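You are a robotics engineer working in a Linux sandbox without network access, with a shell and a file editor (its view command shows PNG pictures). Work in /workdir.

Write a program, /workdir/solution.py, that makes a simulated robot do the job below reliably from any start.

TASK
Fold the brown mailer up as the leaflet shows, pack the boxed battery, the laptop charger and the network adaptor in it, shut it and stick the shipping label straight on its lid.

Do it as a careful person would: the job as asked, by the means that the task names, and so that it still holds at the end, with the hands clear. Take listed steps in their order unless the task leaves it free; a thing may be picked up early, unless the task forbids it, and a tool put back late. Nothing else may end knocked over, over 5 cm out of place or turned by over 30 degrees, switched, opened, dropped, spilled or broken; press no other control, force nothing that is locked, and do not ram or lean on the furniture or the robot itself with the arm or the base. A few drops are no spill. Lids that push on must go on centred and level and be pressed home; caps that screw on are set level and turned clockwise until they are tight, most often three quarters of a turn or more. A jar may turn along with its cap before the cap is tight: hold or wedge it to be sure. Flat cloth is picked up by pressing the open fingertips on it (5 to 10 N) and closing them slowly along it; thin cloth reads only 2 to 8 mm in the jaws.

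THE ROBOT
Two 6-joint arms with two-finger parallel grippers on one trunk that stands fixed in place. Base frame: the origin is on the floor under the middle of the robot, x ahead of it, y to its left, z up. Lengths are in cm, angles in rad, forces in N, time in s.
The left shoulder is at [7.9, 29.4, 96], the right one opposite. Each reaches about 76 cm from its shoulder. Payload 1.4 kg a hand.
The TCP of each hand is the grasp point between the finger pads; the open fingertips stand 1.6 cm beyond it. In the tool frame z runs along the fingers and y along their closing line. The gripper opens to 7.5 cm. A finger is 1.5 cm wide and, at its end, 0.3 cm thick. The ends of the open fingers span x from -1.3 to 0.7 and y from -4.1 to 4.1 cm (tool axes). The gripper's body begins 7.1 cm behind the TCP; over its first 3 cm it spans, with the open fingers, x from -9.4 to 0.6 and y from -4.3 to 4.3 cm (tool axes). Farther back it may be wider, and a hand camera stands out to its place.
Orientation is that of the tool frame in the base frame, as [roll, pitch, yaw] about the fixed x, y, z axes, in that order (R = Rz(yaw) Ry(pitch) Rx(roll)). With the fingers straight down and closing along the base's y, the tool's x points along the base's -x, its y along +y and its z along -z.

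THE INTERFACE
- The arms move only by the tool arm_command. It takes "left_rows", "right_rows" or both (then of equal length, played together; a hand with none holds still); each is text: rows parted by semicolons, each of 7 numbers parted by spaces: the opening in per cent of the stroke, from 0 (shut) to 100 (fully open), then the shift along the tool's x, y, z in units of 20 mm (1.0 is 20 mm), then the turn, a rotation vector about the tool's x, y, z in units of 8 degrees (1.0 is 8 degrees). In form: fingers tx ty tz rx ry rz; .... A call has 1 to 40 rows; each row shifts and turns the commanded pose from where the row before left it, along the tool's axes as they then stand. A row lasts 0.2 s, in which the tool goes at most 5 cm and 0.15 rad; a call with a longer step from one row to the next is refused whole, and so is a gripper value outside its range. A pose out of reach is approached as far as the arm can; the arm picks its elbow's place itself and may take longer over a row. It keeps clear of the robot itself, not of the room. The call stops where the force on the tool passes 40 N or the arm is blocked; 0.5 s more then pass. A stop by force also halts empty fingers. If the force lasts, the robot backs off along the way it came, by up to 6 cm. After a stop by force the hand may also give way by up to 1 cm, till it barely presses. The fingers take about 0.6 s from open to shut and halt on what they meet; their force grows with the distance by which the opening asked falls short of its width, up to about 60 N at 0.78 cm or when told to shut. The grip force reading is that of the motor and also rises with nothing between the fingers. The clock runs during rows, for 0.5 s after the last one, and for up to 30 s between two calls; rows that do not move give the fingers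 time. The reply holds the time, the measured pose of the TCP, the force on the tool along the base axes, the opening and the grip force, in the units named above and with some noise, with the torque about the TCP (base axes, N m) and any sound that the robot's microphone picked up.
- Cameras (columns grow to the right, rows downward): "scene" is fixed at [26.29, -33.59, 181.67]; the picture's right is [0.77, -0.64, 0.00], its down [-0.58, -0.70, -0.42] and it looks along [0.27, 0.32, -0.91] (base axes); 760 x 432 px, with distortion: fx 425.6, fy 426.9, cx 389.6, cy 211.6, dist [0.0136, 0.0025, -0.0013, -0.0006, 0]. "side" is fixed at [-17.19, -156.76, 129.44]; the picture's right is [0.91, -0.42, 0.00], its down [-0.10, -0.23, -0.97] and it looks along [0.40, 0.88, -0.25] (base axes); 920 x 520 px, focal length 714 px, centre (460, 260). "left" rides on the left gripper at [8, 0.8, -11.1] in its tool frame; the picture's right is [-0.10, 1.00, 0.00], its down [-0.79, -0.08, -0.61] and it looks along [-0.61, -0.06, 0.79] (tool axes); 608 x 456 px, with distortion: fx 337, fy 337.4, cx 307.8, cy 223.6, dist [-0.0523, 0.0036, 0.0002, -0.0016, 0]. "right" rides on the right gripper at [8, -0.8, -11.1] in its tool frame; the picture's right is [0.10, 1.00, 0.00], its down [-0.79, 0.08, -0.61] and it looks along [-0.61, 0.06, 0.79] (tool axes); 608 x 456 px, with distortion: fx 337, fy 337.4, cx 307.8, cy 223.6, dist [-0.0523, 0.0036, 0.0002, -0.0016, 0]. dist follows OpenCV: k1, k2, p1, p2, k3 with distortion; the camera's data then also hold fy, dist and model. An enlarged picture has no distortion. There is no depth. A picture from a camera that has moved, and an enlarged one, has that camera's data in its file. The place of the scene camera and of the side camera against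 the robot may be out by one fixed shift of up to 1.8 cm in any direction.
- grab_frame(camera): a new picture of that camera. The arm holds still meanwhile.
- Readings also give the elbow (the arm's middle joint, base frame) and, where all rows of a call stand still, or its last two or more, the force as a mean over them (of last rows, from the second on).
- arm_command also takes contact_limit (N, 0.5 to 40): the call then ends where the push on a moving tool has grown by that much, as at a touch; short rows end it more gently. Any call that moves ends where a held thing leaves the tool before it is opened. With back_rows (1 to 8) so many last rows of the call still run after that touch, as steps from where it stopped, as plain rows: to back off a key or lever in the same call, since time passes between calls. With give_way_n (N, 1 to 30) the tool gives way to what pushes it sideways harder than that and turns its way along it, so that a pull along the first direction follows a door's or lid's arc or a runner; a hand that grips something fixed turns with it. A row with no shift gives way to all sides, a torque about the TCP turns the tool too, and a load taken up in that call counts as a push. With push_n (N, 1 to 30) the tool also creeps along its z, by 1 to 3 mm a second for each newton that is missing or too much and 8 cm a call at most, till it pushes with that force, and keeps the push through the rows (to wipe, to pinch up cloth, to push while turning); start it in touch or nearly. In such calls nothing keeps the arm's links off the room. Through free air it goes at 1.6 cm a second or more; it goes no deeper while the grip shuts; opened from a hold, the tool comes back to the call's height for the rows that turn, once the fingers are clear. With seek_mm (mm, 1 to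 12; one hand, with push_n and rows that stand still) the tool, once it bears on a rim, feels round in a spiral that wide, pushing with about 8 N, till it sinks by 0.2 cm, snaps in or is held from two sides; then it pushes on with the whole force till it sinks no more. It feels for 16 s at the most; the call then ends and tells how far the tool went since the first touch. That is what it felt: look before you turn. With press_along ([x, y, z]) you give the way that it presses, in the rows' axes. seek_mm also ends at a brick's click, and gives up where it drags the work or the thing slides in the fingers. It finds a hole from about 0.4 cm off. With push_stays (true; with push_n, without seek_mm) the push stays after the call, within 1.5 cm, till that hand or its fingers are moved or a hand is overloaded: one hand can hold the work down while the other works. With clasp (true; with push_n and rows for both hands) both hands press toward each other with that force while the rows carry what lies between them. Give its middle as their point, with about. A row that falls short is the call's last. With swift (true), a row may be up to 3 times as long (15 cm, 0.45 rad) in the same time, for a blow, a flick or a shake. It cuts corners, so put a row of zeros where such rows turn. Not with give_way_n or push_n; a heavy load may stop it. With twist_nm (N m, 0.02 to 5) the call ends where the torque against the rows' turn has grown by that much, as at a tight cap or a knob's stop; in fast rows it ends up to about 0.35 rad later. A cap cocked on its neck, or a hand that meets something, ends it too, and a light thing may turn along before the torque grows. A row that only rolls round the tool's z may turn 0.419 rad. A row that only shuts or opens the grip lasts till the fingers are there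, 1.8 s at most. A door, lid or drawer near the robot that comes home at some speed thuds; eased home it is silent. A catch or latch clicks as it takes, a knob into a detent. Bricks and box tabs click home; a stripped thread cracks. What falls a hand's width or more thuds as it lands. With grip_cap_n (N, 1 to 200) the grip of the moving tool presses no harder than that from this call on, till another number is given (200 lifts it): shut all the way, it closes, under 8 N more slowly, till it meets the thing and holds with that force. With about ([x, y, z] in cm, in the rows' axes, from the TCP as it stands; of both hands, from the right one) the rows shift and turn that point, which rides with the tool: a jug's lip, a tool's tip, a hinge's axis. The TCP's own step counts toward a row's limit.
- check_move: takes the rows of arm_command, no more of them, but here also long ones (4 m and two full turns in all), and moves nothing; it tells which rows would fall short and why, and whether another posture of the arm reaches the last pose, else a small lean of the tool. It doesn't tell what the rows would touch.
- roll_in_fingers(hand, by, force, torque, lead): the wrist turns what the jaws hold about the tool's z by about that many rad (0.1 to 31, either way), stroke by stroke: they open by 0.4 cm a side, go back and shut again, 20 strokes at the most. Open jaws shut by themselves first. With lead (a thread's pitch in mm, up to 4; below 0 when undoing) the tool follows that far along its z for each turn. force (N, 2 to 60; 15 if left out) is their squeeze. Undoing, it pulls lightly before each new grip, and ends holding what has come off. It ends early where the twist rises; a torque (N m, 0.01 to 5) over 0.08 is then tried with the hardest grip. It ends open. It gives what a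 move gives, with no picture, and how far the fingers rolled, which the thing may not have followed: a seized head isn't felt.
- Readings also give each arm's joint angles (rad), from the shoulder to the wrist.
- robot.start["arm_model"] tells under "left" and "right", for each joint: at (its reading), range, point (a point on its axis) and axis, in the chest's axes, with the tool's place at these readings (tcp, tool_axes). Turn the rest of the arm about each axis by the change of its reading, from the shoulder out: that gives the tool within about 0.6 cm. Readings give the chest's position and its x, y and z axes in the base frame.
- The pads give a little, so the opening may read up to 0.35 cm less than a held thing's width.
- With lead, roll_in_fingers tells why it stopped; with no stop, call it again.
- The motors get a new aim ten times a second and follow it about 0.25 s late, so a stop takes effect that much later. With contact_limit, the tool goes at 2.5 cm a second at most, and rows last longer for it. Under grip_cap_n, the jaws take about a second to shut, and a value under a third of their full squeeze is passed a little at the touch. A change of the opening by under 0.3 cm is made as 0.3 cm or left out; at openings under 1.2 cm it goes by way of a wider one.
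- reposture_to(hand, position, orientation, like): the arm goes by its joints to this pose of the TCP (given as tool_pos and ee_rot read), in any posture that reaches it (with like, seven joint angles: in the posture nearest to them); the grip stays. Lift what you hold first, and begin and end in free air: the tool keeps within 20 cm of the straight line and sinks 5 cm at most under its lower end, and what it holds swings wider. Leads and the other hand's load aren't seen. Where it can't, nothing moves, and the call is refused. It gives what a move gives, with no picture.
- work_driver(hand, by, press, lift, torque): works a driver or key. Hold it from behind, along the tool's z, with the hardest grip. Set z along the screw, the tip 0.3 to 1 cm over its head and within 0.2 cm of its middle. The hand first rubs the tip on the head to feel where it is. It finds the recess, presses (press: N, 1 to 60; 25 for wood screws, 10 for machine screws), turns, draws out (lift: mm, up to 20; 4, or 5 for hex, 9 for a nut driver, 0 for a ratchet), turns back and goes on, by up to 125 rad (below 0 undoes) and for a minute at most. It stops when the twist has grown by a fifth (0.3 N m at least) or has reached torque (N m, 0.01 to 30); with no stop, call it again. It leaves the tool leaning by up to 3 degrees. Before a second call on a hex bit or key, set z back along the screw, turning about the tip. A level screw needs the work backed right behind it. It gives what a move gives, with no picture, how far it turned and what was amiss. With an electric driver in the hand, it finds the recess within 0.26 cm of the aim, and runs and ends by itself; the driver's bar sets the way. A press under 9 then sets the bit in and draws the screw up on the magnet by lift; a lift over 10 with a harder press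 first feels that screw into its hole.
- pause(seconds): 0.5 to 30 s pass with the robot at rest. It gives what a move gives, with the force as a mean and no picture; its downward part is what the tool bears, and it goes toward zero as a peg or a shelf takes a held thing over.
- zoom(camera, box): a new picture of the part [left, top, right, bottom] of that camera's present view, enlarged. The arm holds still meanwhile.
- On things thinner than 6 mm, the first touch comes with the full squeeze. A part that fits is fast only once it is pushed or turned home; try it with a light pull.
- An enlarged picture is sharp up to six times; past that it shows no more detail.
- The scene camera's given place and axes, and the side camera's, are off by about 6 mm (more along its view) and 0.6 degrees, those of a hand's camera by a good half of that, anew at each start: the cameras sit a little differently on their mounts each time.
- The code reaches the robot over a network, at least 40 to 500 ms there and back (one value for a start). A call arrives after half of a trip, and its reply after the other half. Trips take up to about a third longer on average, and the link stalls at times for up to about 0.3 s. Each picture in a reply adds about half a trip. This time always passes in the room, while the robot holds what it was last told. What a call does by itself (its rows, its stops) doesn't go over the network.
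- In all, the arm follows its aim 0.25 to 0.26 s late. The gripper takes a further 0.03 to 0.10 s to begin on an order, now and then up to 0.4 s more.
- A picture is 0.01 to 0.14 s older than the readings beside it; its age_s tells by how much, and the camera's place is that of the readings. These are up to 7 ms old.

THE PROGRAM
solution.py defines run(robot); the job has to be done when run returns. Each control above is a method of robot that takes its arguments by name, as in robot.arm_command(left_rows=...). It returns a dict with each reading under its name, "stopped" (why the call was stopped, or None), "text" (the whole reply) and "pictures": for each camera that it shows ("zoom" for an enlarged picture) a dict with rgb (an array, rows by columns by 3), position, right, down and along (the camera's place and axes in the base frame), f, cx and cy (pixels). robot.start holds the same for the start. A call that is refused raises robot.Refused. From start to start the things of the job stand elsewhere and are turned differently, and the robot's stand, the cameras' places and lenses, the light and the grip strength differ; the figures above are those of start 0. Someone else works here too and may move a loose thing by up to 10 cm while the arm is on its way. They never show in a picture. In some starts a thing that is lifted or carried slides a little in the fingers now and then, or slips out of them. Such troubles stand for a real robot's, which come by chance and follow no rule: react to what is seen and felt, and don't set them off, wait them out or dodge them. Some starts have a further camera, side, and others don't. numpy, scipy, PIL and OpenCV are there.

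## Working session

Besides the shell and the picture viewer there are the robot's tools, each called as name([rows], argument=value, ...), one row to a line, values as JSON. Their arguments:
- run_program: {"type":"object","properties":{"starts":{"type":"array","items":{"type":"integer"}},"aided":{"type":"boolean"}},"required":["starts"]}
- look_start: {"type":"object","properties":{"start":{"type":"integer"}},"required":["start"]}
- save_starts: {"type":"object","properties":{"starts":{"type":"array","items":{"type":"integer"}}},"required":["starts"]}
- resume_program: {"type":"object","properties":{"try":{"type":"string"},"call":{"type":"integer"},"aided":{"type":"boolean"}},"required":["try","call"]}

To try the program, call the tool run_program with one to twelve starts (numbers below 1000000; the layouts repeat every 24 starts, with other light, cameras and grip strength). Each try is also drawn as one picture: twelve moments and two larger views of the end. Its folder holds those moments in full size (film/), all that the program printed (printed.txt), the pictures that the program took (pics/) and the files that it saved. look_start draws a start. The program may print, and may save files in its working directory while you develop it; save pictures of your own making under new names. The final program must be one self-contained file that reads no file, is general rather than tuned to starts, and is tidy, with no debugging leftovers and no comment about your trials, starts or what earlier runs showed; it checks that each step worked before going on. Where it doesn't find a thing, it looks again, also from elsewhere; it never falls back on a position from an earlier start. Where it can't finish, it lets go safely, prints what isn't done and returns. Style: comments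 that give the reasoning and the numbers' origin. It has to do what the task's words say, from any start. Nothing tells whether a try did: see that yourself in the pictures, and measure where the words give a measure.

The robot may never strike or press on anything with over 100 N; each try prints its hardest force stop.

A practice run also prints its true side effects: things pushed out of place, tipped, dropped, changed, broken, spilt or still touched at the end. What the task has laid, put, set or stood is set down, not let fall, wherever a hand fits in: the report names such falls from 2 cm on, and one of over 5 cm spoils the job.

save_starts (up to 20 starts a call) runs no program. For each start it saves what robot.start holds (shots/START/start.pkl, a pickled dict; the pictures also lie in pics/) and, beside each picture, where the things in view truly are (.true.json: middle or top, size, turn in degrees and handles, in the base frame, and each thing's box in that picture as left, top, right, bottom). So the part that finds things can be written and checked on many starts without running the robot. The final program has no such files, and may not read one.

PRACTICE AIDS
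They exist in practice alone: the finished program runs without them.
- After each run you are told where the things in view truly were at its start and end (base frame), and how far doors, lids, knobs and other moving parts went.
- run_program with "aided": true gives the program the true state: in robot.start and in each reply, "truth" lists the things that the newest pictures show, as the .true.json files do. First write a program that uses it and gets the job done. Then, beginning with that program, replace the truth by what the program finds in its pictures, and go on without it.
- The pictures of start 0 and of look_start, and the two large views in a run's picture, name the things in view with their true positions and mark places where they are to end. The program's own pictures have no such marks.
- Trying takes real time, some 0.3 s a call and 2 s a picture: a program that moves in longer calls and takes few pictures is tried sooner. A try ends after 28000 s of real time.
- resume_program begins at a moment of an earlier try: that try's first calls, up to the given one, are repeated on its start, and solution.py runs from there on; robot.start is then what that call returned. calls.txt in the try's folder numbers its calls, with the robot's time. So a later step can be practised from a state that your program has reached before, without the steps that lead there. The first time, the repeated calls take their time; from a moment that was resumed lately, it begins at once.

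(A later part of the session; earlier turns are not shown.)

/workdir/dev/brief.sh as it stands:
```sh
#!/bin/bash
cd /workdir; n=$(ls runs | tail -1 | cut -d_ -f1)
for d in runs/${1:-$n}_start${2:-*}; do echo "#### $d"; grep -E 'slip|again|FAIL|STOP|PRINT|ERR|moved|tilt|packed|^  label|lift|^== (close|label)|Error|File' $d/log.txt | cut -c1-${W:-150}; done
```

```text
truly, parts that move: brown mailer left front ear turns from 90 (shut) to 0 (open) degrees: -0 at the start, -7.8 to 151.4 on the way, 89.4 at the end; brown mailer left outer wall turns from 90 (shut) to 0 (open) degrees: -0 at the start, -0.1 to 90.3 on the way, 89.6 at the end; brown mailer left wall top turns from 90 (shut) to 0 (open) degrees: 0 at the start, -0.4 to 92 on the way, 90.3 at the end; brown mailer left inner wall turns from 90 (shut) to 0 (open) degrees: 0 at the start, 0 to 109.9 on the way, 89.1 at the end; brown mailer left back ear turns from 90 (shut) to 0 (open) degrees: 0 at the start, -29 to 166.6 on the way, 89.4 at the end; brown mailer front wall turns from 90 (shut) to 0 (open) degrees: -0 at the start, -0 to 140.3 on the way, 89.3 at the end; brown mailer back wall turns from 90 (shut) to 0 (open) degrees: -0 at the start, -0 to 148.9 on the way, 91 at the end; brown mailer left lid wing turns from 90 (shut) to 0 (open) degrees: 0 at the start, -0.7 to 118.9 on the way, 89.2 at the end

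start 99: the program ran to its end; ended at 1724 s after 690 calls; force stops 0; side effects: none; picture: runs/172_start99/film.png
truly, at the start (base frame, cm): brown mailer middle [42.4, 2.2, 74.1], turned -100.0 degrees; boxed battery middle [56.8, 42.6, 74.8], turned 141.0 degrees; brown mailer inside top [42.8, 2.2, 74.3], turned -100.0 degrees; laptop charger middle [62.3, 25.3, 75.1], turned -168.0 degrees; network adaptor middle [37.4, -32.0, 74.8], turned 8.0 degrees; shipping label middle [46.8, -37.3, 81.5], turned -77.0 degrees; brown mailer right front ear middle [32.1, -8.4, 74.1], turned to -0.0 degrees (shut 90.0, open 0.0); brown mailer right outer wall middle [40.1, -11.6, 74.1], turned to -0.0 degrees (shut 90.0, open 0.0); brown mailer right wall top middle [39.4, -15.5, 74.1], turned to 0.0 degrees (shut 90.0, open 0.0); brown mailer right inner wall middle [38.8, -19.3, 74.1], turned to 0.0 degrees (shut 90.0, open 0.0); brown mailer front wall middle [34.0, 3.6, 74.1], turned to -0.0 degrees (shut 90.0, open 0.0); brown mailer right back ear middle [48.7, -11.2, 74.1], turned to 0.0 degrees (shut 90.0, open 0.0); brown mailer back wall middle [50.9, 0.8, 74.1], turned to -0.0 degrees (shut 90.0, open 0.0); brown mailer right lid wing middle [57.0, -12.3, 74.1], turned to 0.0 degrees (shut 90.0, open 0.0); brown mailer left front ear middle [36.2, 15.6, 74.1], turned to -0.0 degrees (shut 90.0, open 0.0); brown mailer left outer wall middle [44.8, 16.0, 74.1], turned to -0.0 degrees (shut 90.0, open 0.0)
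truly, at the end (base frame, cm): brown mailer middle [37.9, 2.0, 74.1], turned -92.0 degrees; boxed battery middle [37.9, 2.3, 75.1], turned 88.0 degrees; brown mailer inside top [38.3, 2.0, 74.3], turned -92.0 degrees; laptop charger middle [38.6, 4.1, 77.1], turned 87.0 degrees; network adaptor middle [38.0, -3.1, 76.8], turned -1.0 degrees; shipping label middle [37.4, 0.5, 81.4], turned -91.0 degrees; brown mailer left wall top middle [38.2, 12.0, 81.5], turned to 89.9 degrees (shut 90.0, open 0.0); label feeder middle [51.2, -36.2, 77.7], turned -77.0 degrees; brown mailer left front ear middle [35.4, 12.1, 77.7], turned to 89.4 degrees (shut 90.0, open 0.0); brown mailer left outer wall middle [38.2, 12.3, 77.8], turned to 89.6 degrees (shut 90.0, open 0.0); brown mailer left inner wall middle [38.2, 11.6, 77.9], turned to 89.6 degrees (shut 90.0, open 0.0); brown mailer left lid wing middle [38.4, 11.2, 78.6], turned to 89.2 degrees (shut 90.0, open 0.0); brown mailer right wall top middle [37.6, -8.0, 81.5], turned to 90.0 degrees (shut 90.0, open 0.0); brown mailer left back ear middle [40.8, 11.9, 77.6], turned to 89.4 degrees (shut 90.0, open 0.0); brown mailer right front ear middle [34.8, -7.9, 77.7], turned to 89.4 degrees (shut 90.0, open 0.0); brown mailer right outer wall middle [37.6, -8.4, 77.8], turned to 89.6 degrees (shut 90.0, open 0.0)
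truly, parts that move: brown mailer right front ear turns from 90 (shut) to 0 (open) degrees: -0 at the start, -7.1 to 158.9 on the way, 89.4 at the end; brown mailer right outer wall turns from 90 (shut) to 0 (open) degrees: -0 at the start, -0 to 90.4 on the way, 89.6 at the end; brown mailer right wall top turns from 90 (shut) to 0 (open) degrees: 0 at the start, -0.5 to 92.5 on the way, 90 at the end; brown mailer right inner wall turns from 90 (shut) to 0 (open) degrees: 0 at the start, -0.4 to 110.7 on the way, 89.4 at the end; brown mailer front wall turns from 90 (shut) to 0 (open) degrees: -0 at the start, -0.2 to 139.9 on the way, 89.3 at the end; brown mailer right back ear turns from 90 (shut) to 0 (open) degrees: 0 at the start, -30.6 to 164 on the way, 89.4 at the end; brown mailer back wall turns from 90 (shut) to 0 (open) degrees: -0 at the start, -0 to 149.3 on the way, 91 at the end; brown mailer right lid wing turns from 90 (shut) to 0 (open) degrees: 0 at the start, -0.2 to 130.4 on the way, 89.2 at the end
Still to do: pack the adaptor.

start 100: the program ran to its end; ended at 1942 s after 826 calls; force stops 0; side effects: none; picture: runs/172_start100/film.png
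truly, at the start (base frame, cm): brown mailer middle [45.3, 2.2, 74.1], turned -81.0 degrees; boxed battery middle [56.8, 41.1, 74.8], turned -91.0 degrees; brown mailer inside top [45.7, 2.2, 74.3], turned -81.0 degrees; laptop charger middle [33.1, 35.3, 75.1], turned 85.0 degrees; network adaptor middle [58.2, -16.3, 74.8], turned 33.0 degrees; shipping label middle [58.4, -30.0, 81.5], turned -102.0 degrees; brown mailer left front ear middle [35.1, 12.9, 74.1], turned to -0.0 degrees (shut 90.0, open 0.0); brown mailer left wall top middle [42.6, 19.9, 74.1], turned to 0.0 degrees (shut 90.0, open 0.0); brown mailer left inner wall middle [42.0, 23.8, 74.1], turned to 0.0 degrees (shut 90.0, open 0.0); brown mailer left outer wall middle [43.2, 16.0, 74.1], turned to -0.0 degrees (shut 90.0, open 0.0); brown mailer left back ear middle [51.7, 15.4, 74.1], turned to 0.0 degrees (shut 90.0, open 0.0); brown mailer front wall middle [36.8, 0.9, 74.1], turned to -0.0 degrees (shut 90.0, open 0.0); brown mailer back wall middle [53.7, 3.4, 74.1], turned to -0.0 degrees (shut 90.0, open 0.0); brown mailer left lid wing middle [60.1, 16.4, 74.1], turned to 0.0 degrees (shut 90.0, open 0.0); brown mailer right front ear middle [38.8, -11.1, 74.1], turned to -0.0 degrees (shut 90.0, open 0.0); brown mailer lid middle [62.0, 4.7, 74.1], turned to -0.0 degrees (shut 90.0, open 0.0)
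truly, at the end (base frame, cm): brown mailer middle [38.0, -0.1, 74.1], turned -90.0 degrees; boxed battery middle [38.1, -0.2, 75.1], turned 89.0 degrees; brown mailer inside top [38.4, -0.1, 74.3], turned -90.0 degrees; laptop charger middle [37.9, 2.2, 77.1], turned -90.0 degrees; network adaptor middle [38.5, -5.2, 76.8], turned -1.0 degrees; shipping label middle [37.4, -1.5, 81.4], turned -89.0 degrees; brown mailer left wall top middle [38.0, 9.9, 81.5], turned to 82.0 degrees (shut 90.0, open 0.0); brown mailer right wall top middle [37.9, -10.2, 81.5], turned to 88.9 degrees (shut 90.0, open 0.0); brown mailer left front ear middle [35.3, 9.9, 77.7], turned to 89.4 degrees (shut 90.0, open 0.0); brown mailer right front ear middle [35.1, -10.1, 77.7], turned to 89.4 degrees (shut 90.0, open 0.0); brown mailer left outer wall middle [38.1, 10.2, 77.8], turned to 89.7 degrees (shut 90.0, open 0.0); brown mailer right outer wall middle [37.9, -10.5, 77.8], turned to 89.6 degrees (shut 90.0, open 0.0); brown mailer left inner wall middle [38.0, 9.5, 78.0], turned to 97.4 degrees (shut 90.0, open 0.0); brown mailer left lid wing middle [38.3, 9.1, 78.6], turned to 89.2 degrees (shut 90.0, open 0.0); brown mailer right inner wall middle [37.9, -9.8, 77.9], turned to 90.5 degrees (shut 90.0, open 0.0); brown mailer right lid wing middle [38.2, -9.4, 78.6], turned to 89.2 degrees (shut 90.0, open 0.0)
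truly, parts that move: brown mailer left front ear turns from 90 (shut) to 0 (open) degrees: -0 at the start, -6.6 to 158.4 on the way, 89.4 at the end; brown mailer left wall top turns from 90 (shut) to 0 (open) degrees: 0 at the start, 0 to 93.7 on the way, 82 at the end; brown mailer left inner wall turns from 90 (shut) to 0 (open) degrees: 0 at the start, 0 to 110 on the way, 97.4 at the end; brown mailer left outer wall turns from 90 (shut) to 0 (open) degrees: -0 at the start, -0 to 90.3 on the way, 89.7 at the end; brown mailer left back ear turns from 90 (shut) to 0 (open) degrees: 0 at the start, -36.6 to 147.9 on the way, 89.4 at the end; brown mailer front wall turns from 90 (shut) to 0 (open) degrees: -0 at the start, -0 to 139.4 on the way, 89.3 at the end; brown mailer back wall turns from 90 (shut) to 0 (open) degrees: -0 at the start, -0 to 151 on the way, 91 at the end; brown mailer left lid wing turns from 90 (shut) to 0 (open) degrees: 0 at the start, -0.9 to 112.4 on the way, 89.2 at the end
Still to do: fold in the right back ear.
Still to do: lock the left wall.
Still to do: pack the battery.
Still to do: pack the charger.

start 101: the program ran to its end; ended at 1939 s after 797 calls; force stops 0; side effects: none; picture: runs/172_start101/film.png
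truly, at the start (base frame, cm): brown mailer middle [43.8, 1.0, 74.1], turned -82.0 degrees; boxed battery middle [65.4, 29.9, 74.8], turned 63.0 degrees; brown mailer inside top [44.2, 1.1, 74.3], turned -82.0 degrees; laptop charger middle [49.7, 38.4, 75.1], turned 159.0 degrees; network adaptor middle [44.2, -38.0, 74.8], turned 30.0 degrees; shipping label middle [54.9, -39.8, 81.5], turned -96.0 degrees; brown mailer right front ear middle [37.2, -12.2, 74.1], turned to -0.0 degrees (shut 90.0, open 0.0); brown mailer front wall middle [35.4, -0.2, 74.1], turned to -0.0 degrees (shut 90.0, open 0.0); brown mailer right outer wall middle [45.8, -12.9, 74.1], turned to -0.0 degrees (shut 90.0, open 0.0); brown mailer right wall top middle [46.3, -16.8, 74.1], turned to 0.0 degrees (shut 90.0, open 0.0); brown mailer left front ear middle [33.8, 11.8, 74.1], turned to -0.0 degrees (shut 90.0, open 0.0); brown mailer right inner wall middle [46.9, -20.7, 74.1], turned to 0.0 degrees (shut 90.0, open 0.0); brown mailer left inner wall middle [40.7, 22.7, 74.1], turned to 0.0 degrees (shut 90.0, open 0.0); brown mailer right back ear middle [53.8, -9.8, 74.1], turned to 0.0 degrees (shut 90.0, open 0.0); brown mailer back wall middle [52.3, 2.2, 74.1], turned to -0.0 degrees (shut 90.0, open 0.0); brown mailer left outer wall middle [41.8, 14.9, 74.1], turned to -0.0 degrees (shut 90.0, open 0.0)
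truly, at the end (base frame, cm): brown mailer middle [37.5, 2.3, 74.1], turned -91.0 degrees; boxed battery middle [37.8, 2.5, 75.1], turned -92.0 degrees; brown mailer inside top [37.9, 2.3, 74.3], turned -91.0 degrees; laptop charger middle [37.4, 5.0, 77.1], turned 89.0 degrees; network adaptor middle [37.8, -2.9, 76.8], turned -1.0 degrees; shipping label middle [37.5, 1.2, 81.4], turned -90.0 degrees; brown mailer left wall top middle [37.7, 12.4, 81.5], turned to 90.1 degrees (shut 90.0, open 0.0); brown mailer left front ear middle [34.9, 12.4, 77.7], turned to 89.4 degrees (shut 90.0, open 0.0); brown mailer left outer wall middle [37.7, 12.7, 77.8], turned to 89.6 degrees (shut 90.0, open 0.0); brown mailer left lid wing middle [37.9, 11.6, 78.6], turned to 89.2 degrees (shut 90.0, open 0.0); brown mailer left inner wall middle [37.7, 12.0, 77.9], turned to 89.3 degrees (shut 90.0, open 0.0); brown mailer left back ear middle [40.3, 12.3, 77.6], turned to 89.4 degrees (shut 90.0, open 0.0); brown mailer right wall top middle [37.3, -7.7, 81.5], turned to 88.8 degrees (shut 90.0, open 0.0); brown mailer right front ear middle [34.5, -7.6, 77.7], turned to 89.4 degrees (shut 90.0, open 0.0); brown mailer right outer wall middle [37.3, -8.0, 77.8], turned to 89.6 degrees (shut 90.0, open 0.0); brown mailer right inner wall middle [37.3, -7.3, 77.9], turned to 90.6 degrees (shut 90.0, open 0.0)
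truly, parts that move: brown mailer right front ear turns from 90 (shut) to 0 (open) degrees: -0 at the start, -6.7 to 148.3 on the way, 89.4 at the end; brown mailer front wall turns from 90 (shut) to 0 (open) degrees: -0 at the start, -0 to 139.7 on the way, 89.3 at the end; brown mailer right outer wall turns from 90 (shut) to 0 (open) degrees: -0 at the start, -0 to 90.3 on the way, 89.6 at the end; brown mailer right wall top turns from 90 (shut) to 0 (open) degrees: 0 at the start, 0 to 89.3 on the way, 88.8 at the end; brown mailer left front ear turns from 90 (shut) to 0 (open) degrees: -0 at the start, -6.7 to 152.8 on the way, 89.4 at the end; brown mailer right inner wall turns from 90 (shut) to 0 (open) degrees: 0 at the start, 0 to 111.2 on the way, 90.6 at the end; brown mailer left inner wall turns from 90 (shut) to 0 (open) degrees: 0 at the start, 0 to 110.3 on the way, 89.3 at the end; brown mailer right back ear turns from 90 (shut) to 0 (open) degrees: 0 at the start, -28.2 to 165.9 on the way, 89.4 at the end
Still to do: lock the left wall.
Still to do: pack the battery.

start 104: the program ran to its end; ended at 2150 s after 875 calls; force stops 0; side effects: none; picture: runs/172_start104/film.png
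truly, at the start (base frame, cm): brown mailer middle [31.4, 4.0, 74.1], turned -106.0 degrees; boxed battery middle [50.7, 36.2, 74.8], turned 78.0 degrees; brown mailer inside top [31.8, 3.9, 74.3], turned -106.0 degrees; laptop charger middle [37.3, 41.3, 75.1], turned -82.0 degrees; network adaptor middle [28.9, -42.4, 74.8], turned -94.0 degrees; shipping label middle [52.6, -27.8, 81.5], turned -69.0 degrees; brown mailer right outer wall middle [27.6, -9.5, 74.1], turned to -0.0 degrees (shut 90.0, open 0.0); brown mailer right back ear middle [36.1, -10.0, 74.1], turned to 0.0 degrees (shut 90.0, open 0.0); brown mailer right wall top middle [26.5, -13.3, 74.1], turned to 0.0 degrees (shut 90.0, open 0.0); brown mailer left front ear middle [26.6, 18.0, 74.1], turned to -0.0 degrees (shut 90.0, open 0.0); brown mailer left outer wall middle [35.2, 17.5, 74.1], turned to -0.0 degrees (shut 90.0, open 0.0); brown mailer right inner wall middle [25.4, -17.1, 74.1], turned to 0.0 degrees (shut 90.0, open 0.0); brown mailer left wall top middle [36.3, 21.3, 74.1], turned to 0.0 degrees (shut 90.0, open 0.0); brown mailer front wall middle [23.2, 6.3, 74.1], turned to -0.0 degrees (shut 90.0, open 0.0); brown mailer left back ear middle [42.8, 13.4, 74.1], turned to 0.0 degrees (shut 90.0, open 0.0); brown mailer right lid wing middle [44.3, -12.0, 74.1], turned to 0.0 degrees (shut 90.0, open 0.0)
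truly, at the end (base frame, cm): brown mailer middle [37.1, 0.8, 74.1], turned -89.0 degrees; boxed battery middle [36.9, 0.9, 75.1], turned -88.0 degrees; brown mailer inside top [37.5, 0.8, 74.3], turned -89.0 degrees; laptop charger middle [37.2, 3.6, 77.1], turned -89.0 degrees; network adaptor middle [37.7, -4.6, 76.8], turned 1.0 degrees; shipping label middle [36.8, -0.7, 81.4], turned -88.0 degrees; brown mailer left wall top middle [36.9, 10.8, 81.5], turned to 89.0 degrees (shut 90.0, open 0.0); brown mailer right wall top middle [37.2, -9.3, 81.4], turned to 90.7 degrees (shut 90.0, open 0.0); brown mailer left front ear middle [34.1, 10.7, 77.7], turned to 89.4 degrees (shut 90.0, open 0.0); brown mailer left outer wall middle [36.9, 11.1, 77.8], turned to 89.6 degrees (shut 90.0, open 0.0); brown mailer left inner wall middle [36.9, 10.4, 77.9], turned to 90.4 degrees (shut 90.0, open 0.0); brown mailer left lid wing middle [37.2, 10.0, 78.6], turned to 89.2 degrees (shut 90.0, open 0.0); brown mailer right front ear middle [34.5, -9.3, 77.7], turned to 89.4 degrees (shut 90.0, open 0.0); brown mailer right outer wall middle [37.2, -9.6, 77.8], turned to 89.6 degrees (shut 90.0, open 0.0); brown mailer left back ear middle [39.6, 10.8, 77.6], turned to 89.4 degrees (shut 90.0, open 0.0); brown mailer right inner wall middle [37.2, -8.9, 77.9], turned to 88.7 degrees (shut 90.0, open 0.0)
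truly, parts that move: brown mailer right outer wall turns from 90 (shut) to 0 (open) degrees: -0 at the start, -0 to 90.3 on the way, 89.6 at the end; brown mailer right back ear turns from 90 (shut) to 0 (open) degrees: 0 at the start, -28.2 to 160.8 on the way, 89.4 at the end; brown mailer right wall top turns from 90 (shut) to 0 (open) degrees: 0 at the start, 0 to 91.2 on the way, 90.7 at the end; brown mailer left front ear turns from 90 (shut) to 0 (open) degrees: -0 at the start, -5.7 to 138.1 on the way, 89.4 at the end; brown mailer left outer wall turns from 90 (shut) to 0 (open) degrees: -0 at the start, -0.1 to 90.3 on the way, 89.6 at the end; brown mailer right inner wall turns from 90 (shut) to 0 (open) degrees: 0 at the start, 0 to 110.6 on the way, 88.7 at the end; brown mailer left wall top turns from 90 (shut) to 0 (open) degrees: 0 at the start, -0.3 to 97.6 on the way, 89 at the end; brown mailer front wall turns from 90 (shut) to 0 (open) degrees: -0 at the start, -0.6 to 138.8 on the way, 89.3 at the end
Still to do: fold in the left back ear.
Still to do: lock the left wall.

start 105: the program ran to its end; ended at 1795 s after 786 calls; force stops 0; side effects: sp box front is still touched; picture: runs/172_start105/film.png
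truly, at the start (base frame, cm): brown mailer middle [45.6, 6.7, 74.1], turned -110.0 degrees; boxed battery middle [54.6, 42.4, 74.8], turned 57.0 degrees; brown mailer inside top [46.0, 6.6, 74.3], turned -110.0 degrees; laptop charger middle [35.0, 46.7, 75.1], turned -83.0 degrees; network adaptor middle [49.6, -25.3, 74.8], turned 17.0 degrees; shipping label middle [53.8, -37.0, 81.5], turned -91.0 degrees; brown mailer left front ear middle [41.9, 21.0, 74.1], turned to -0.0 degrees (shut 90.0, open 0.0); brown mailer right front ear middle [33.6, -1.8, 74.1], turned to -0.0 degrees (shut 90.0, open 0.0); brown mailer front wall middle [37.6, 9.6, 74.1], turned to -0.0 degrees (shut 90.0, open 0.0); brown mailer right wall top middle [39.5, -10.2, 74.1], turned to 0.0 degrees (shut 90.0, open 0.0); brown mailer right inner wall middle [38.2, -13.9, 74.1], turned to 0.0 degrees (shut 90.0, open 0.0); brown mailer right outer wall middle [40.8, -6.5, 74.1], turned to -0.0 degrees (shut 90.0, open 0.0); brown mailer left outer wall middle [50.4, 19.9, 74.1], turned to -0.0 degrees (shut 90.0, open 0.0); brown mailer left wall top middle [51.8, 23.6, 74.1], turned to 0.0 degrees (shut 90.0, open 0.0); brown mailer left inner wall middle [53.1, 27.3, 74.1], turned to 0.0 degrees (shut 90.0, open 0.0); brown mailer right back ear middle [49.4, -7.6, 74.1], turned to 0.0 degrees (shut 90.0, open 0.0)
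truly, at the end (base frame, cm): brown mailer middle [36.9, -0.5, 74.2], turned -88.0 degrees; boxed battery middle [35.1, 4.8, 79.7], turned -83.0 degrees; brown mailer inside top [37.3, -0.5, 74.3], turned -88.0 degrees; laptop charger middle [38.1, -5.2, 76.7], turned 94.0 degrees; network adaptor middle [38.3, -8.5, 77.8], turned 2.0 degrees; shipping label middle [53.8, -37.0, 81.5], turned -91.0 degrees; brown mailer right front ear middle [34.5, -10.6, 77.7], turned to 89.4 degrees (shut 90.0, open 0.0); brown mailer right wall top middle [37.3, -10.5, 81.5], turned to 87.7 degrees (shut 90.0, open 0.0); brown mailer right inner wall middle [37.3, -10.2, 77.9], turned to 92.4 degrees (shut 90.0, open 0.0); brown mailer front wall middle [31.9, -0.7, 77.8], turned to 88.2 degrees (shut 90.0, open 0.0); brown mailer right outer wall middle [37.3, -10.8, 77.8], turned to 89.7 degrees (shut 90.0, open 0.0); brown mailer right back ear middle [40.0, -10.4, 77.6], turned to 89.4 degrees (shut 90.0, open 0.0); brown mailer right lid wing middle [39.5, -10.6, 86.0], turned to 68.8 degrees (shut 90.0, open 0.0); brown mailer back wall middle [41.8, -0.3, 77.8], turned to 90.7 degrees (shut 90.0, open 0.0); brown mailer lid middle [41.6, -0.3, 86.2], turned to 1.3 degrees (shut 90.0, open 0.0); brown mailer tuck flap middle [38.1, -0.4, 91.4], turned to 79.6 degrees (shut 90.0, open 0.0)
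truly, parts that move: brown mailer left front ear turns from 90 (shut) to 0 (open) degrees: -0 at the start, -7.8 to 148.8 on the way, 89.4 at the end; brown mailer right front ear turns from 90 (shut) to 0 (open) degrees: -0 at the start, -7.8 to 151.6 on the way, 89.4 at the end; brown mailer front wall turns from 90 (shut) to 0 (open) degrees: -0 at the start, -0 to 140.3 on the way, 88.2 at the end; brown mailer right wall top turns from 90 (shut) to 0 (open) degrees: 0 at the start, 0 to 92.2 on the way, 87.7 at the end; brown mailer right inner wall turns from 90 (shut) to 0 (open) degrees: 0 at the start, 0 to 111.4 on the way, 92.4 at the end; brown mailer right outer wall turns from 90 (shut) to 0 (open) degrees: -0 at the start, -0 to 90.3 on the way, 89.7 at the end; brown mailer left outer wall turns from 90 (shut) to 0 (open) degrees: -0 at the start, -0 to 90.4 on the way, 89.6 at the end; brown mailer left wall top turns from 90 (shut) to 0 (open) degrees: 0 at the start, -0.4 to 92.2 on the way, 92.1 at the end
Still to do: bend the left wing.
Still to do: bend the left wing.
Still to do: bend the left wing.
Still to do: bend the left wing.

start 106: the program ran to its end; ended at 2143 s after 878 calls; force stops 0; side effects: none; picture: runs/172_start106/film.png
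truly, at the start (base frame, cm): brown mailer middle [38.1, -4.1, 74.1], turned -88.0 degrees; boxed battery middle [35.9, 37.7, 74.8], turned -99.0 degrees; brown mailer inside top [38.5, -4.1, 74.3], turned -88.0 degrees; laptop charger middle [62.1, 20.1, 75.1], turned -177.0 degrees; network adaptor middle [30.4, -34.3, 74.8], turned -54.0 degrees; shipping label middle [62.1, -24.1, 81.5], turned -93.0 degrees; brown mailer right outer wall middle [38.7, -18.1, 74.1], turned to -0.0 degrees (shut 90.0, open 0.0); brown mailer right front ear middle [30.2, -16.6, 74.1], turned to -0.0 degrees (shut 90.0, open 0.0); brown mailer right wall top middle [38.9, -22.1, 74.1], turned to 0.0 degrees (shut 90.0, open 0.0); brown mailer right inner wall middle [39.0, -25.9, 74.1], turned to 0.0 degrees (shut 90.0, open 0.0); brown mailer right back ear middle [47.0, -15.9, 74.1], turned to 0.0 degrees (shut 90.0, open 0.0); brown mailer front wall middle [29.6, -4.4, 74.1], turned to -0.0 degrees (shut 90.0, open 0.0); brown mailer left front ear middle [29.2, 7.7, 74.1], turned to -0.0 degrees (shut 90.0, open 0.0); brown mailer back wall middle [46.7, -3.7, 74.1], turned to -0.0 degrees (shut 90.0, open 0.0); brown mailer left outer wall middle [37.5, 9.9, 74.1], turned to -0.0 degrees (shut 90.0, open 0.0); brown mailer left wall top middle [37.4, 13.9, 74.1], turned to 0.0 degrees (shut 90.0, open 0.0)
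truly, at the end (base frame, cm): brown mailer middle [36.0, 0.0, 74.1], turned -88.0 degrees; boxed battery middle [36.2, 0.4, 75.1], turned 93.0 degrees; brown mailer inside top [36.4, 0.0, 74.3], turned -88.0 degrees; laptop charger middle [35.8, 2.6, 77.1], turned 93.0 degrees; network adaptor middle [37.2, -5.3, 76.8], turned 3.0 degrees; shipping label middle [35.1, -1.6, 81.4], turned -85.0 degrees; brown mailer left wall top middle [35.6, 10.0, 81.4], turned to 91.1 degrees (shut 90.0, open 0.0); brown mailer right wall top middle [36.5, -10.0, 81.5], turned to 88.1 degrees (shut 90.0, open 0.0); brown mailer left front ear middle [32.8, 9.9, 77.7], turned to 89.4 degrees (shut 90.0, open 0.0); brown mailer left outer wall middle [35.6, 10.4, 77.8], turned to 89.6 degrees (shut 90.0, open 0.0); brown mailer right front ear middle [33.7, -10.1, 77.7], turned to 89.4 degrees (shut 90.0, open 0.0); brown mailer left lid wing middle [35.9, 9.3, 78.6], turned to 89.2 degrees (shut 90.0, open 0.0); brown mailer left inner wall middle [35.6, 9.7, 77.9], turned to 88.3 degrees (shut 90.0, open 0.0); brown mailer right outer wall middle [36.5, -10.3, 77.8], turned to 89.6 degrees (shut 90.0, open 0.0); brown mailer left back ear middle [38.3, 10.1, 77.6], turned to 89.4 degrees (shut 90.0, open 0.0); brown mailer right inner wall middle [36.4, -9.6, 77.9], turned to 91.3 degrees (shut 90.0, open 0.0)
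truly, parts that move: brown mailer right outer wall turns from 90 (shut) to 0 (open) degrees: -0 at the start, -0.1 to 90.4 on the way, 89.6 at the end; brown mailer right front ear turns from 90 (shut) to 0 (open) degrees: -0 at the start, -9.5 to 152.6 on the way, 89.4 at the end; brown mailer right wall top turns from 90 (shut) to 0 (open) degrees: 0 at the start, -0.4 to 88.7 on the way, 88.1 at the end; brown mailer right inner wall turns from 90 (shut) to 0 (open) degrees: 0 at the start, 0 to 112.1 on the way, 91.3 at the end; brown mailer right back ear turns from 90 (shut) to 0 (open) degrees: 0 at the start, -30.7 to 153.2 on the way, 89.4 at the end; brown mailer front wall turns from 90 (shut) to 0 (open) degrees: -0 at the start, -0 to 141.1 on the way, 89.2 at the end; brown mailer left front ear turns from 90 (shut) to 0 (open) degrees: -0 at the start, -9.5 to 157.9 on the way, 89.4 at the end; brown mailer back wall turns from 90 (shut) to 0 (open) degrees: -0 at the start, -0 to 149.3 on the way, 91 at the end
Still to do: raise the front wall.
Still to do: lock the left wall.

start 110: the program ran to its end; ended at 1946 s after 744 calls; force stops 0; side effects: none; picture: runs/172_start110/film.png
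truly, at the start (base frame, cm): brown mailer middle [47.6, 1.9, 74.1], turned -120.0 degrees; boxed battery middle [52.0, 40.3, 74.8], turned 109.0 degrees; brown mailer inside top [47.9, 1.7, 74.3], turned -120.0 degrees; laptop charger middle [31.2, 43.1, 75.1], turned 69.0 degrees; network adaptor middle [36.7, -32.8, 74.8], turned -91.0 degrees; shipping label middle [56.2, -30.5, 81.5], turned -108.0 degrees; brown mailer left front ear middle [46.3, 16.7, 74.1], turned to -0.0 degrees (shut 90.0, open 0.0); brown mailer right front ear middle [34.3, -4.4, 74.1], turned to -0.0 degrees (shut 90.0, open 0.0); brown mailer front wall middle [40.2, 6.2, 74.1], turned to -0.0 degrees (shut 90.0, open 0.0); brown mailer right wall top middle [38.7, -13.7, 74.1], turned to 0.0 degrees (shut 90.0, open 0.0); brown mailer right inner wall middle [36.7, -17.0, 74.1], turned to 0.0 degrees (shut 90.0, open 0.0); brown mailer right outer wall middle [40.6, -10.2, 74.1], turned to -0.0 degrees (shut 90.0, open 0.0); brown mailer left outer wall middle [54.5, 14.1, 74.1], turned to -0.0 degrees (shut 90.0, open 0.0); brown mailer right back ear middle [48.9, -12.8, 74.1], turned to 0.0 degrees (shut 90.0, open 0.0); brown mailer left wall top middle [56.5, 17.6, 74.1], turned to 0.0 degrees (shut 90.0, open 0.0); brown mailer left inner wall middle [58.4, 20.9, 74.1], turned to 0.0 degrees (shut 90.0, open 0.0)
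truly, at the end (base frame, cm): brown mailer middle [36.4, 0.1, 74.1], turned -89.0 degrees; boxed battery middle [36.4, 0.5, 75.1], turned 90.0 degrees; brown mailer inside top [36.8, 0.1, 74.3], turned -89.0 degrees; laptop charger middle [36.2, 2.9, 77.1], turned -90.0 degrees; network adaptor middle [36.9, -4.8, 76.8], turned 1.0 degrees; shipping label middle [36.6, -1.5, 81.4], turned -88.0 degrees; brown mailer left wall top middle [36.3, 10.2, 81.4], turned to 91.5 degrees (shut 90.0, open 0.0); brown mailer right wall top middle [36.5, -9.9, 81.5], turned to 81.2 degrees (shut 90.0, open 0.0); brown mailer left front ear middle [33.5, 10.1, 77.7], turned to 89.4 degrees (shut 90.0, open 0.0); brown mailer right front ear middle [33.7, -9.9, 77.7], turned to 89.4 degrees (shut 90.0, open 0.0); brown mailer left outer wall middle [36.3, 10.5, 77.8], turned to 89.6 degrees (shut 90.0, open 0.0); brown mailer right outer wall middle [36.5, -10.2, 77.8], turned to 89.7 degrees (shut 90.0, open 0.0); brown mailer left lid wing middle [36.6, 9.4, 78.6], turned to 89.2 degrees (shut 90.0, open 0.0); brown mailer left inner wall middle [36.3, 9.8, 77.9], turned to 87.9 degrees (shut 90.0, open 0.0); brown mailer right inner wall middle [36.5, -9.5, 78.0], turned to 98.2 degrees (shut 90.0, open 0.0); brown mailer right lid wing middle [36.8, -9.1, 78.6], turned to 89.2 degrees (shut 90.0, open 0.0)
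truly, parts that move: brown mailer left front ear turns from 90 (shut) to 0 (open) degrees: -0 at the start, -10.3 to 143.9 on the way, 89.4 at the end; brown mailer right front ear turns from 90 (shut) to 0 (open) degrees: -0 at the start, -10.3 to 155.4 on the way, 89.4 at the end; brown mailer front wall turns from 90 (shut) to 0 (open) degrees: -0 at the start, -0 to 141.5 on the way, 89.3 at the end; brown mailer right wall top turns from 90 (shut) to 0 (open) degrees: 0 at the start, -0.4 to 93.7 on the way, 81.2 at the end; brown mailer right inner wall turns from 90 (shut) to 0 (open) degrees: 0 at the start, 0 to 110.1 on the way, 98.2 at the end; brown mailer right outer wall turns from 90 (shut) to 0 (open) degrees: -0 at the start, -0.1 to 90.3 on the way, 89.7 at the end; brown mailer left outer wall turns from 90 (shut) to 0 (open) degrees: -0 at the start, -0 to 90.3 on the way, 89.6 at the end; brown mailer right back ear turns from 90 (shut) to 0 (open) degrees: 0 at the start, -31.2 to 169.9 on the way, 89.4 at the end

start 111: the program ran to its end; ended at 1971 s after 837 calls; force stops 0; side effects: none; picture: runs/172_start111/film.png
truly, at the start (base frame, cm): brown mailer middle [50.8, 15.6, 74.1], turned 54.0 degrees; boxed battery middle [54.6, 46.0, 74.8], turned 23.0 degrees; brown mailer inside top [50.4, 15.9, 74.3], turned 54.0 degrees; laptop charger middle [36.5, 45.6, 75.1], turned -72.0 degrees; network adaptor middle [31.9, -27.8, 74.8], turned 62.0 degrees; shipping label middle [45.5, -30.5, 81.5], turned -97.0 degrees; brown mailer tuck flap middle [30.4, 30.1, 74.1], turned to -0.0 degrees (shut 90.0, open 0.0); brown mailer lid middle [37.0, 25.5, 74.1], turned to -0.0 degrees (shut 90.0, open 0.0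); brown mailer left inner wall middle [38.0, -2.2, 74.1], turned to 0.0 degrees (shut 90.0, open 0.0); brown mailer left lid wing middle [30.2, 15.7, 74.1], turned to 0.0 degrees (shut 90.0, open 0.0); brown mailer left wall top middle [40.3, 1.0, 74.1], turned to 0.0 degrees (shut 90.0, open 0.0); brown mailer back wall middle [43.8, 20.6, 74.1], turned to -0.0 degrees (shut 90.0, open 0.0); brown mailer left back ear middle [36.9, 10.6, 74.1], turned to 0.0 degrees (shut 90.0, open 0.0); brown mailer left outer wall middle [42.6, 4.2, 74.1], turned to -0.0 degrees (shut 90.0, open 0.0); brown mailer right lid wing middle [44.0, 35.1, 74.1], turned to 0.0 degrees (shut 90.0, open 0.0); brown mailer left front ear middle [50.5, 0.9, 74.1], turned to -0.0 degrees (shut 90.0, open 0.0)
truly, at the end (base frame, cm): brown mailer middle [39.7, 0.7, 74.1], turned -91.0 degrees; boxed battery middle [39.8, 0.9, 75.1], turned 89.0 degrees; brown mailer inside top [40.1, 0.7, 74.3], turned -91.0 degrees; laptop charger middle [40.2, 3.6, 77.1], turned -91.0 degrees; network adaptor middle [40.3, -4.6, 76.8], turned -1.0 degrees; shipping label middle [39.2, -1.1, 81.4], turned -89.0 degrees; label feeder middle [50.0, -31.0, 77.7], turned -97.0 degrees; brown mailer left wall top middle [39.9, 10.8, 81.5], turned to 90.0 degrees (shut 90.0, open 0.0); brown mailer left front ear middle [37.1, 10.8, 77.7], turned to 89.4 degrees (shut 90.0, open 0.0); brown mailer right wall top middle [39.5, -9.3, 81.5], turned to 80.5 degrees (shut 90.0, open 0.0); brown mailer left outer wall middle [39.9, 11.1, 77.8], turned to 89.6 degrees (shut 90.0, open 0.0); brown mailer left inner wall middle [39.9, 10.4, 77.9], turned to 89.4 degrees (shut 90.0, open 0.0); brown mailer left lid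 wing middle [40.2, 10.0, 78.6], turned to 89.2 degrees (shut 90.0, open 0.0); brown mailer right front ear middle [36.8, -9.2, 77.7], turned to 89.4 degrees (shut 90.0, open 0.0); brown mailer right outer wall middle [39.5, -9.6, 77.8], turned to 89.7 degrees (shut 90.0, open 0.0); brown mailer left back ear middle [42.6, 10.7, 77.6], turned to 89.4 degrees (shut 90.0, open 0.0)
truly, parts that move: brown mailer tuck flap turns from 90 (shut) to 0 (open) degrees: -0 at the start, -0 to 133 on the way, 88.2 at the end; brown mailer lid turns from 90 (shut) to 0 (open) degrees: -0 at the start, -37.8 to 91.5 on the way, 91.5 at the end; brown mailer left inner wall turns from 90 (shut) to 0 (open) degrees: 0 at the start, 0 to 110.9 on the way, 89.4 at the end; brown mailer left lid wing turns from 90 (shut) to 0 (open) degrees: 0 at the start, -0.3 to 125.6 on the way, 89.2 at the end; brown mailer left wall top turns from 90 (shut) to 0 (open) degrees: 0 at the start, -0.4 to 90.5 on the way, 90 at the end; brown mailer back wall turns from 90 (shut) to 0 (open) degrees: -0 at the start, -0 to 149 on the way, 91 at the end; brown mailer left back ear turns from 90 (shut) to 0 (open) degrees: 0 at the start, -29.3 to 141.2 on the way, 89.4 at the end; brown mailer left outer wall turns from 90 (shut) to 0 (open) degrees: -0 at the start, -0.1 to 90.3 on the way, 89.6 at the end

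start 116: the program ran to its end; ended at 1745 s after 776 calls; force stops 0; side effects: none; picture: runs/172_start116/film.png
truly, at the start (base frame, cm): brown mailer middle [36.9, -7.4, 74.1], turned -110.0 degrees; boxed battery middle [37.4, 27.7, 74.8], turned -160.0 degrees; brown mailer inside top [37.3, -7.6, 74.3], turned -110.0 degrees; laptop charger middle [54.7, 22.6, 75.1], turned 133.0 degrees; network adaptor middle [35.6, -50.8, 74.8], turned -155.0 degrees; shipping label middle [56.0, -42.2, 81.5], turned -63.0 degrees; brown mailer right back ear middle [40.6, -21.7, 74.1], turned to 0.0 degrees (shut 90.0, open 0.0); brown mailer right outer wall middle [32.0, -20.5, 74.1], turned to -0.0 degrees (shut 90.0, open 0.0); brown mailer right wall top middle [30.7, -24.3, 74.1], turned to 0.0 degrees (shut 90.0, open 0.0); brown mailer right inner wall middle [29.3, -27.9, 74.1], turned to 0.0 degrees (shut 90.0, open 0.0); brown mailer right lid wing middle [48.5, -24.4, 74.1], turned to 0.0 degrees (shut 90.0, open 0.0); brown mailer back wall middle [45.0, -10.4, 74.1], turned to -0.0 degrees (shut 90.0, open 0.0); brown mailer left front ear middle [33.3, 6.9, 74.1], turned to -0.0 degrees (shut 90.0, open 0.0); brown mailer right front ear middle [24.8, -15.9, 74.1], turned to -0.0 degrees (shut 90.0, open 0.0); brown mailer front wall middle [28.9, -4.4, 74.1], turned to -0.0 degrees (shut 90.0, open 0.0); brown mailer lid middle [52.8, -13.3, 74.1], turned to -0.0 degrees (shut 90.0, open 0.0)
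truly, at the end (base frame, cm): brown mailer middle [35.6, 0.4, 74.1], turned -90.0 degrees; boxed battery middle [36.1, 0.6, 75.1], turned 90.0 degrees; brown mailer inside top [36.0, 0.4, 74.3], turned -90.0 degrees; laptop charger middle [36.0, 2.9, 77.1], turned 90.0 degrees; network adaptor middle [36.6, -4.8, 76.8], turned 180.0 degrees; shipping label middle [34.8, -1.0, 81.4], turned -88.0 degrees; brown mailer right wall top middle [35.7, -9.7, 81.5], turned to 89.7 degrees (shut 90.0, open 0.0); brown mailer left wall top middle [35.6, 10.4, 81.5], turned to 87.5 degrees (shut 90.0, open 0.0); brown mailer right front ear middle [32.9, -9.7, 77.7], turned to 89.4 degrees (shut 90.0, open 0.0); brown mailer left front ear middle [32.8, 10.4, 77.7], turned to 89.4 degrees (shut 90.0, open 0.0); brown mailer right outer wall middle [35.7, -10.0, 77.8], turned to 89.6 degrees (shut 90.0, open 0.0); brown mailer left outer wall middle [35.6, 10.7, 77.8], turned to 89.6 degrees (shut 90.0, open 0.0); brown mailer right lid wing middle [35.9, -8.9, 78.6], turned to 89.2 degrees (shut 90.0, open 0.0); brown mailer right inner wall middle [35.7, -9.3, 77.9], turned to 89.7 degrees (shut 90.0, open 0.0); brown mailer left inner wall middle [35.6, 10.0, 77.9], turned to 91.9 degrees (shut 90.0, open 0.0); brown mailer left lid wing middle [35.8, 9.6, 78.6], turned to 89.2 degrees (shut 90.0, open 0.0)
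truly, parts that move: brown mailer right back ear turns from 90 (shut) to 0 (open) degrees: 0 at the start, -29.2 to 161.8 on the way, 89.4 at the end; brown mailer right outer wall turns from 90 (shut) to 0 (open) degrees: -0 at the start, -0.1 to 90.4 on the way, 89.6 at the end; brown mailer right wall top turns from 90 (shut) to 0 (open) degrees: 0 at the start, 0 to 89.9 on the way, 89.7 at the end; brown mailer right inner wall turns from 90 (shut) to 0 (open) degrees: 0 at the start, 0 to 111.1 on the way, 89.7 at the end; brown mailer right lid wing turns from 90 (shut) to 0 (open) degrees: 0 at the start, -0.2 to 124.7 on the way, 89.2 at the end; brown mailer back wall turns from 90 (shut) to 0 (open) degrees: -0 at the start, -0 to 149 on the way, 91 at the end; brown mailer left front ear turns from 90 (shut) to 0 (open) degrees: -0 at the start, -7.4 to 151.2 on the way, 89.4 at the end; brown mailer right front ear turns from 90 (shut) to 0 (open) degrees: -0 at the start, -7.4 to 155.1 on the way, 89.4 at the end
Still to do: fold in the right back ear.
Still to do: shut the lid.
```

```bash
cd /workdir; ls runs | tail -15; wc -l runs/172_start105/log.txt; W=150 dev/brief.sh 172 105 | head -150
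```

```text
169_start87
170_start87
171_start87
172_start100
172_start101
172_start104
172_start105
172_start106
172_start110
172_start111
172_start116
172_start96
172_start97
172_start98
172_start99
122 runs/172_start105/log.txt
#### runs/172_start105
      4 slipped -0.1 [-1.  -0.7 -0.1] [ 0.2 -0.4 -0. ]
      9 slipped -0.1 [-1.1 -0.4 -0.1] [ 0.1  0.2 -0.1]
   slip
  see 380 moved -1.1 -0.6 0.0 b78 ro44
  packed b [-5.7 -0.6  5.8] y0 t36 c [4.8 1.1 2.6] y0 t15 a [7.9 1.1 3.8] y-88 t15
  see 646 moved -0.5 2.9 -0.2 tilt 4 
  see 713 ERR -0.6 0.3 -0.0 b89 l3
  see 732 moved 1.2 -0.5 2.2 ERR 0.7 0.1 0.2 l7 lw24
PRINT Still to do: bend the left wing.
  see 735 moved 0.6 1.4 1.1 tilt 2 
  see 750 ERR 0.8 0.1 -0.4 tilt 2 l8/1 lw24
PRINT Still to do: bend the left wing.
  see 753 moved 1.1 0.9 1.2 
  see 768 ERR 0.8 0.1 -0.4 l7/1 lw25
PRINT Still to do: bend the left wing.
  see 771 moved 1.1 0.7 0.7 
  see 786 ERR 0.7 0.2 0.2 l7/1 lw24
PRINT Still to do: bend the left wing.
FAIL close Trouble('could not bend the left wing')
```

```bash
cd /workdir; cat src/65_pack*
```

```text
# ---------------------------------------------------------------------------
# Packing
# ---------------------------------------------------------------------------
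LID_BACK = Fold("lid", "lid", (7, 20.2, 0.55), {0: (-46, 52, 63)}, -24, UPRIGHT)
# Where each item is let go in the mailer's frame (x, y, z, turn): the battery fills the bottom, and the charger
# and the adaptor lie side by side on it. Beside the battery the fingers touch the walls before it is quite down.
BERTHS = {"battery": (0, 0, 0.8, 0), "charger": (-2.6, 0.2, 2.1, 0), "adaptor": (5.3, 0.4, 2.1, 90)}


def lean_lid_back(cell, hand, count):
    pinch(hand.other)
    first = LID_BACK.pose(cell.angles["lid"] + 15)
    hand.go(shifted(first, (5, -5, 2)), 0)
    hand.move([first])
    hand.move(LID_BACK.sweep((cell.angles["lid"] + 15, 0), (cell.angles["lid"], 0), (-30, 1), (-48 - 8 * count, 1.2)), 8)
    cell.arms.wait(3)
    say(hand, "apex")
    hand.move(LID_BACK.sweep((-48, 1), (-5, 0)), 12)
    cell.angles["lid"] = -20
    hand.leave((5, -6, 2))


def open_wide(cell):
    """The upright lid would be in the way of a hand that reaches into the box."""
    hand = Hand(cell, "right")
    make_room(cell, [("left", on_front_wall(88)), ("right", LID_BACK.pose(-48)), ("right", LID_BACK.pose(15))]
              + [(side, tool((0, 0, 2), (-15, 0, 90))) for side in SIDES], "left")
    until(cell, "open the lid", lambda: cell.angles["back"] + cell.angles["lid"] < 79,
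          lambda n: lean_lid_back(cell, hand, n), lambda: inspect(cell, ["back", "lid"]))
    unpinch(cell)
    cell.needs = []


def berth(cell, name, turn=0):
    x, y, z, yaw = BERTHS[name]
    return cell.B @ flat_pose(x, y, rad(yaw + turn), z)


def way_in(cell, name, T):
    """The best hand, grasp and goal for an item that lies at T; None if no grasp suits both places."""
    best = (-np.inf, None)
    for (worth, side, G), turn in itertools.product(pick_options(cell, name, T), (0, 180)):
        goal = berth(cell, name, turn)
        # Inside the box the fingers have no room to spare, so the pose is rated from higher up.
        rate = cell.rater(side, ITEM_SIZES[name][1] / STROKE, [name])
        margin = min(rate([shifted(goal @ G, UP * 3), shifted(goal @ G, UP * 9)]) + 1, 15 * solve_arm(side, goal @ G)[1])
        if margin > 1.1 and min(margin, 2) + worth > best[0]:
            best = (min(margin, 2) + worth, (side, G, goal))
    return best[1]


def lower_in(cell, name, side, G, goal):
    """Aim a held item at its berth and bring it down there; tells whether it got there, and else lifts it out again."""
    # The lid leans back, so the way in is straight down from just above the walls.
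    arms, up = cell.arms, UP * (9.8 - BERTHS[name][2])
    cell.go(side, shifted(goal @ G, up), margin=1.5, speed=14, load=as_load(name, G))
    push = arms.settle(side, carrying=True) * (1, 1, 0)
    # The lid's wings come down on the battery unless it lies within 0.8 cm of the middle.
    views = views_of_load(cell, side, (12, -20, 30))
    held = refit_item(views, name, arms.at(side) @ inv(G))
    audit_item(cell, "load", views, name, arms.at(side) @ inv(G), held)
    T = goal @ inv(held) @ arms.at(side)
    arms.move(side, [(shifted(T, up), push)] * 2 + [(shifted(T, UP * 3), push)], 4, carrying=True)
    push = arms.settle(side, carrying=True) * (1, 1, 0) if arms.lag(side)[2] > -1.2 else push
    arms.move(side, [(T, push)] * 2, 4, carrying=True)
    if arms.lag(side)[2] < -0.7:
        arms.move(side, [(T, push - 5 * UP)] * 3, 4, carrying=True)  # the fingers rub on the walls
    say(Hand(cell, side), "down")
    if arms.width(side) < 1:
        raise Trouble("the %s has slipped out of the fingers" % name)
    # Caught on a wall or on the charger, it would stop at least 2.3 cm short.
    if arms.lag(side)[2] > -1.6:
        return True
    arms.move(side, [shifted(T, up)], 5, carrying=True)
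    return False


def put_in(cell, name):
    way = way_in(cell, name, cell.items[name])
    if way is None:
        # From another place, or with the other hand, it will go in.
        return put_aside(cell, name, Floor(cell, [(block(46, 36, 1), cell.B)]), cell.B, lambda spot: way_in(cell, name, spot))
    side, G, goal = way
    pick_up(cell, name, side, G)
    if not any(lower_in(cell, name, side, G, goal) for _ in range(3)):
        raise Trouble("the %s did not go in" % name)
    let_go(cell, side, (ITEM_SIZES[name][1] + (0.35 if name == "battery" else 0.6)) / STROKE)
    cell.packed.append(name)
    cell.go_home(side)


def pack(cell, name):
    def attempt(_):
        locate(cell, name)
        if np.all(np.abs(level(inv(cell.B) @ cell.items[name])[:2]) < (8, 3)):
            # It has slipped into the box, or was let go there after some trouble.
            del cell.items[name]
            cell.packed.append(name)
        else:
            put_in(cell, name)

    until(cell, "pack the " + name, lambda: name in cell.packed, attempt, lambda: inspect(cell, []), 8)
```

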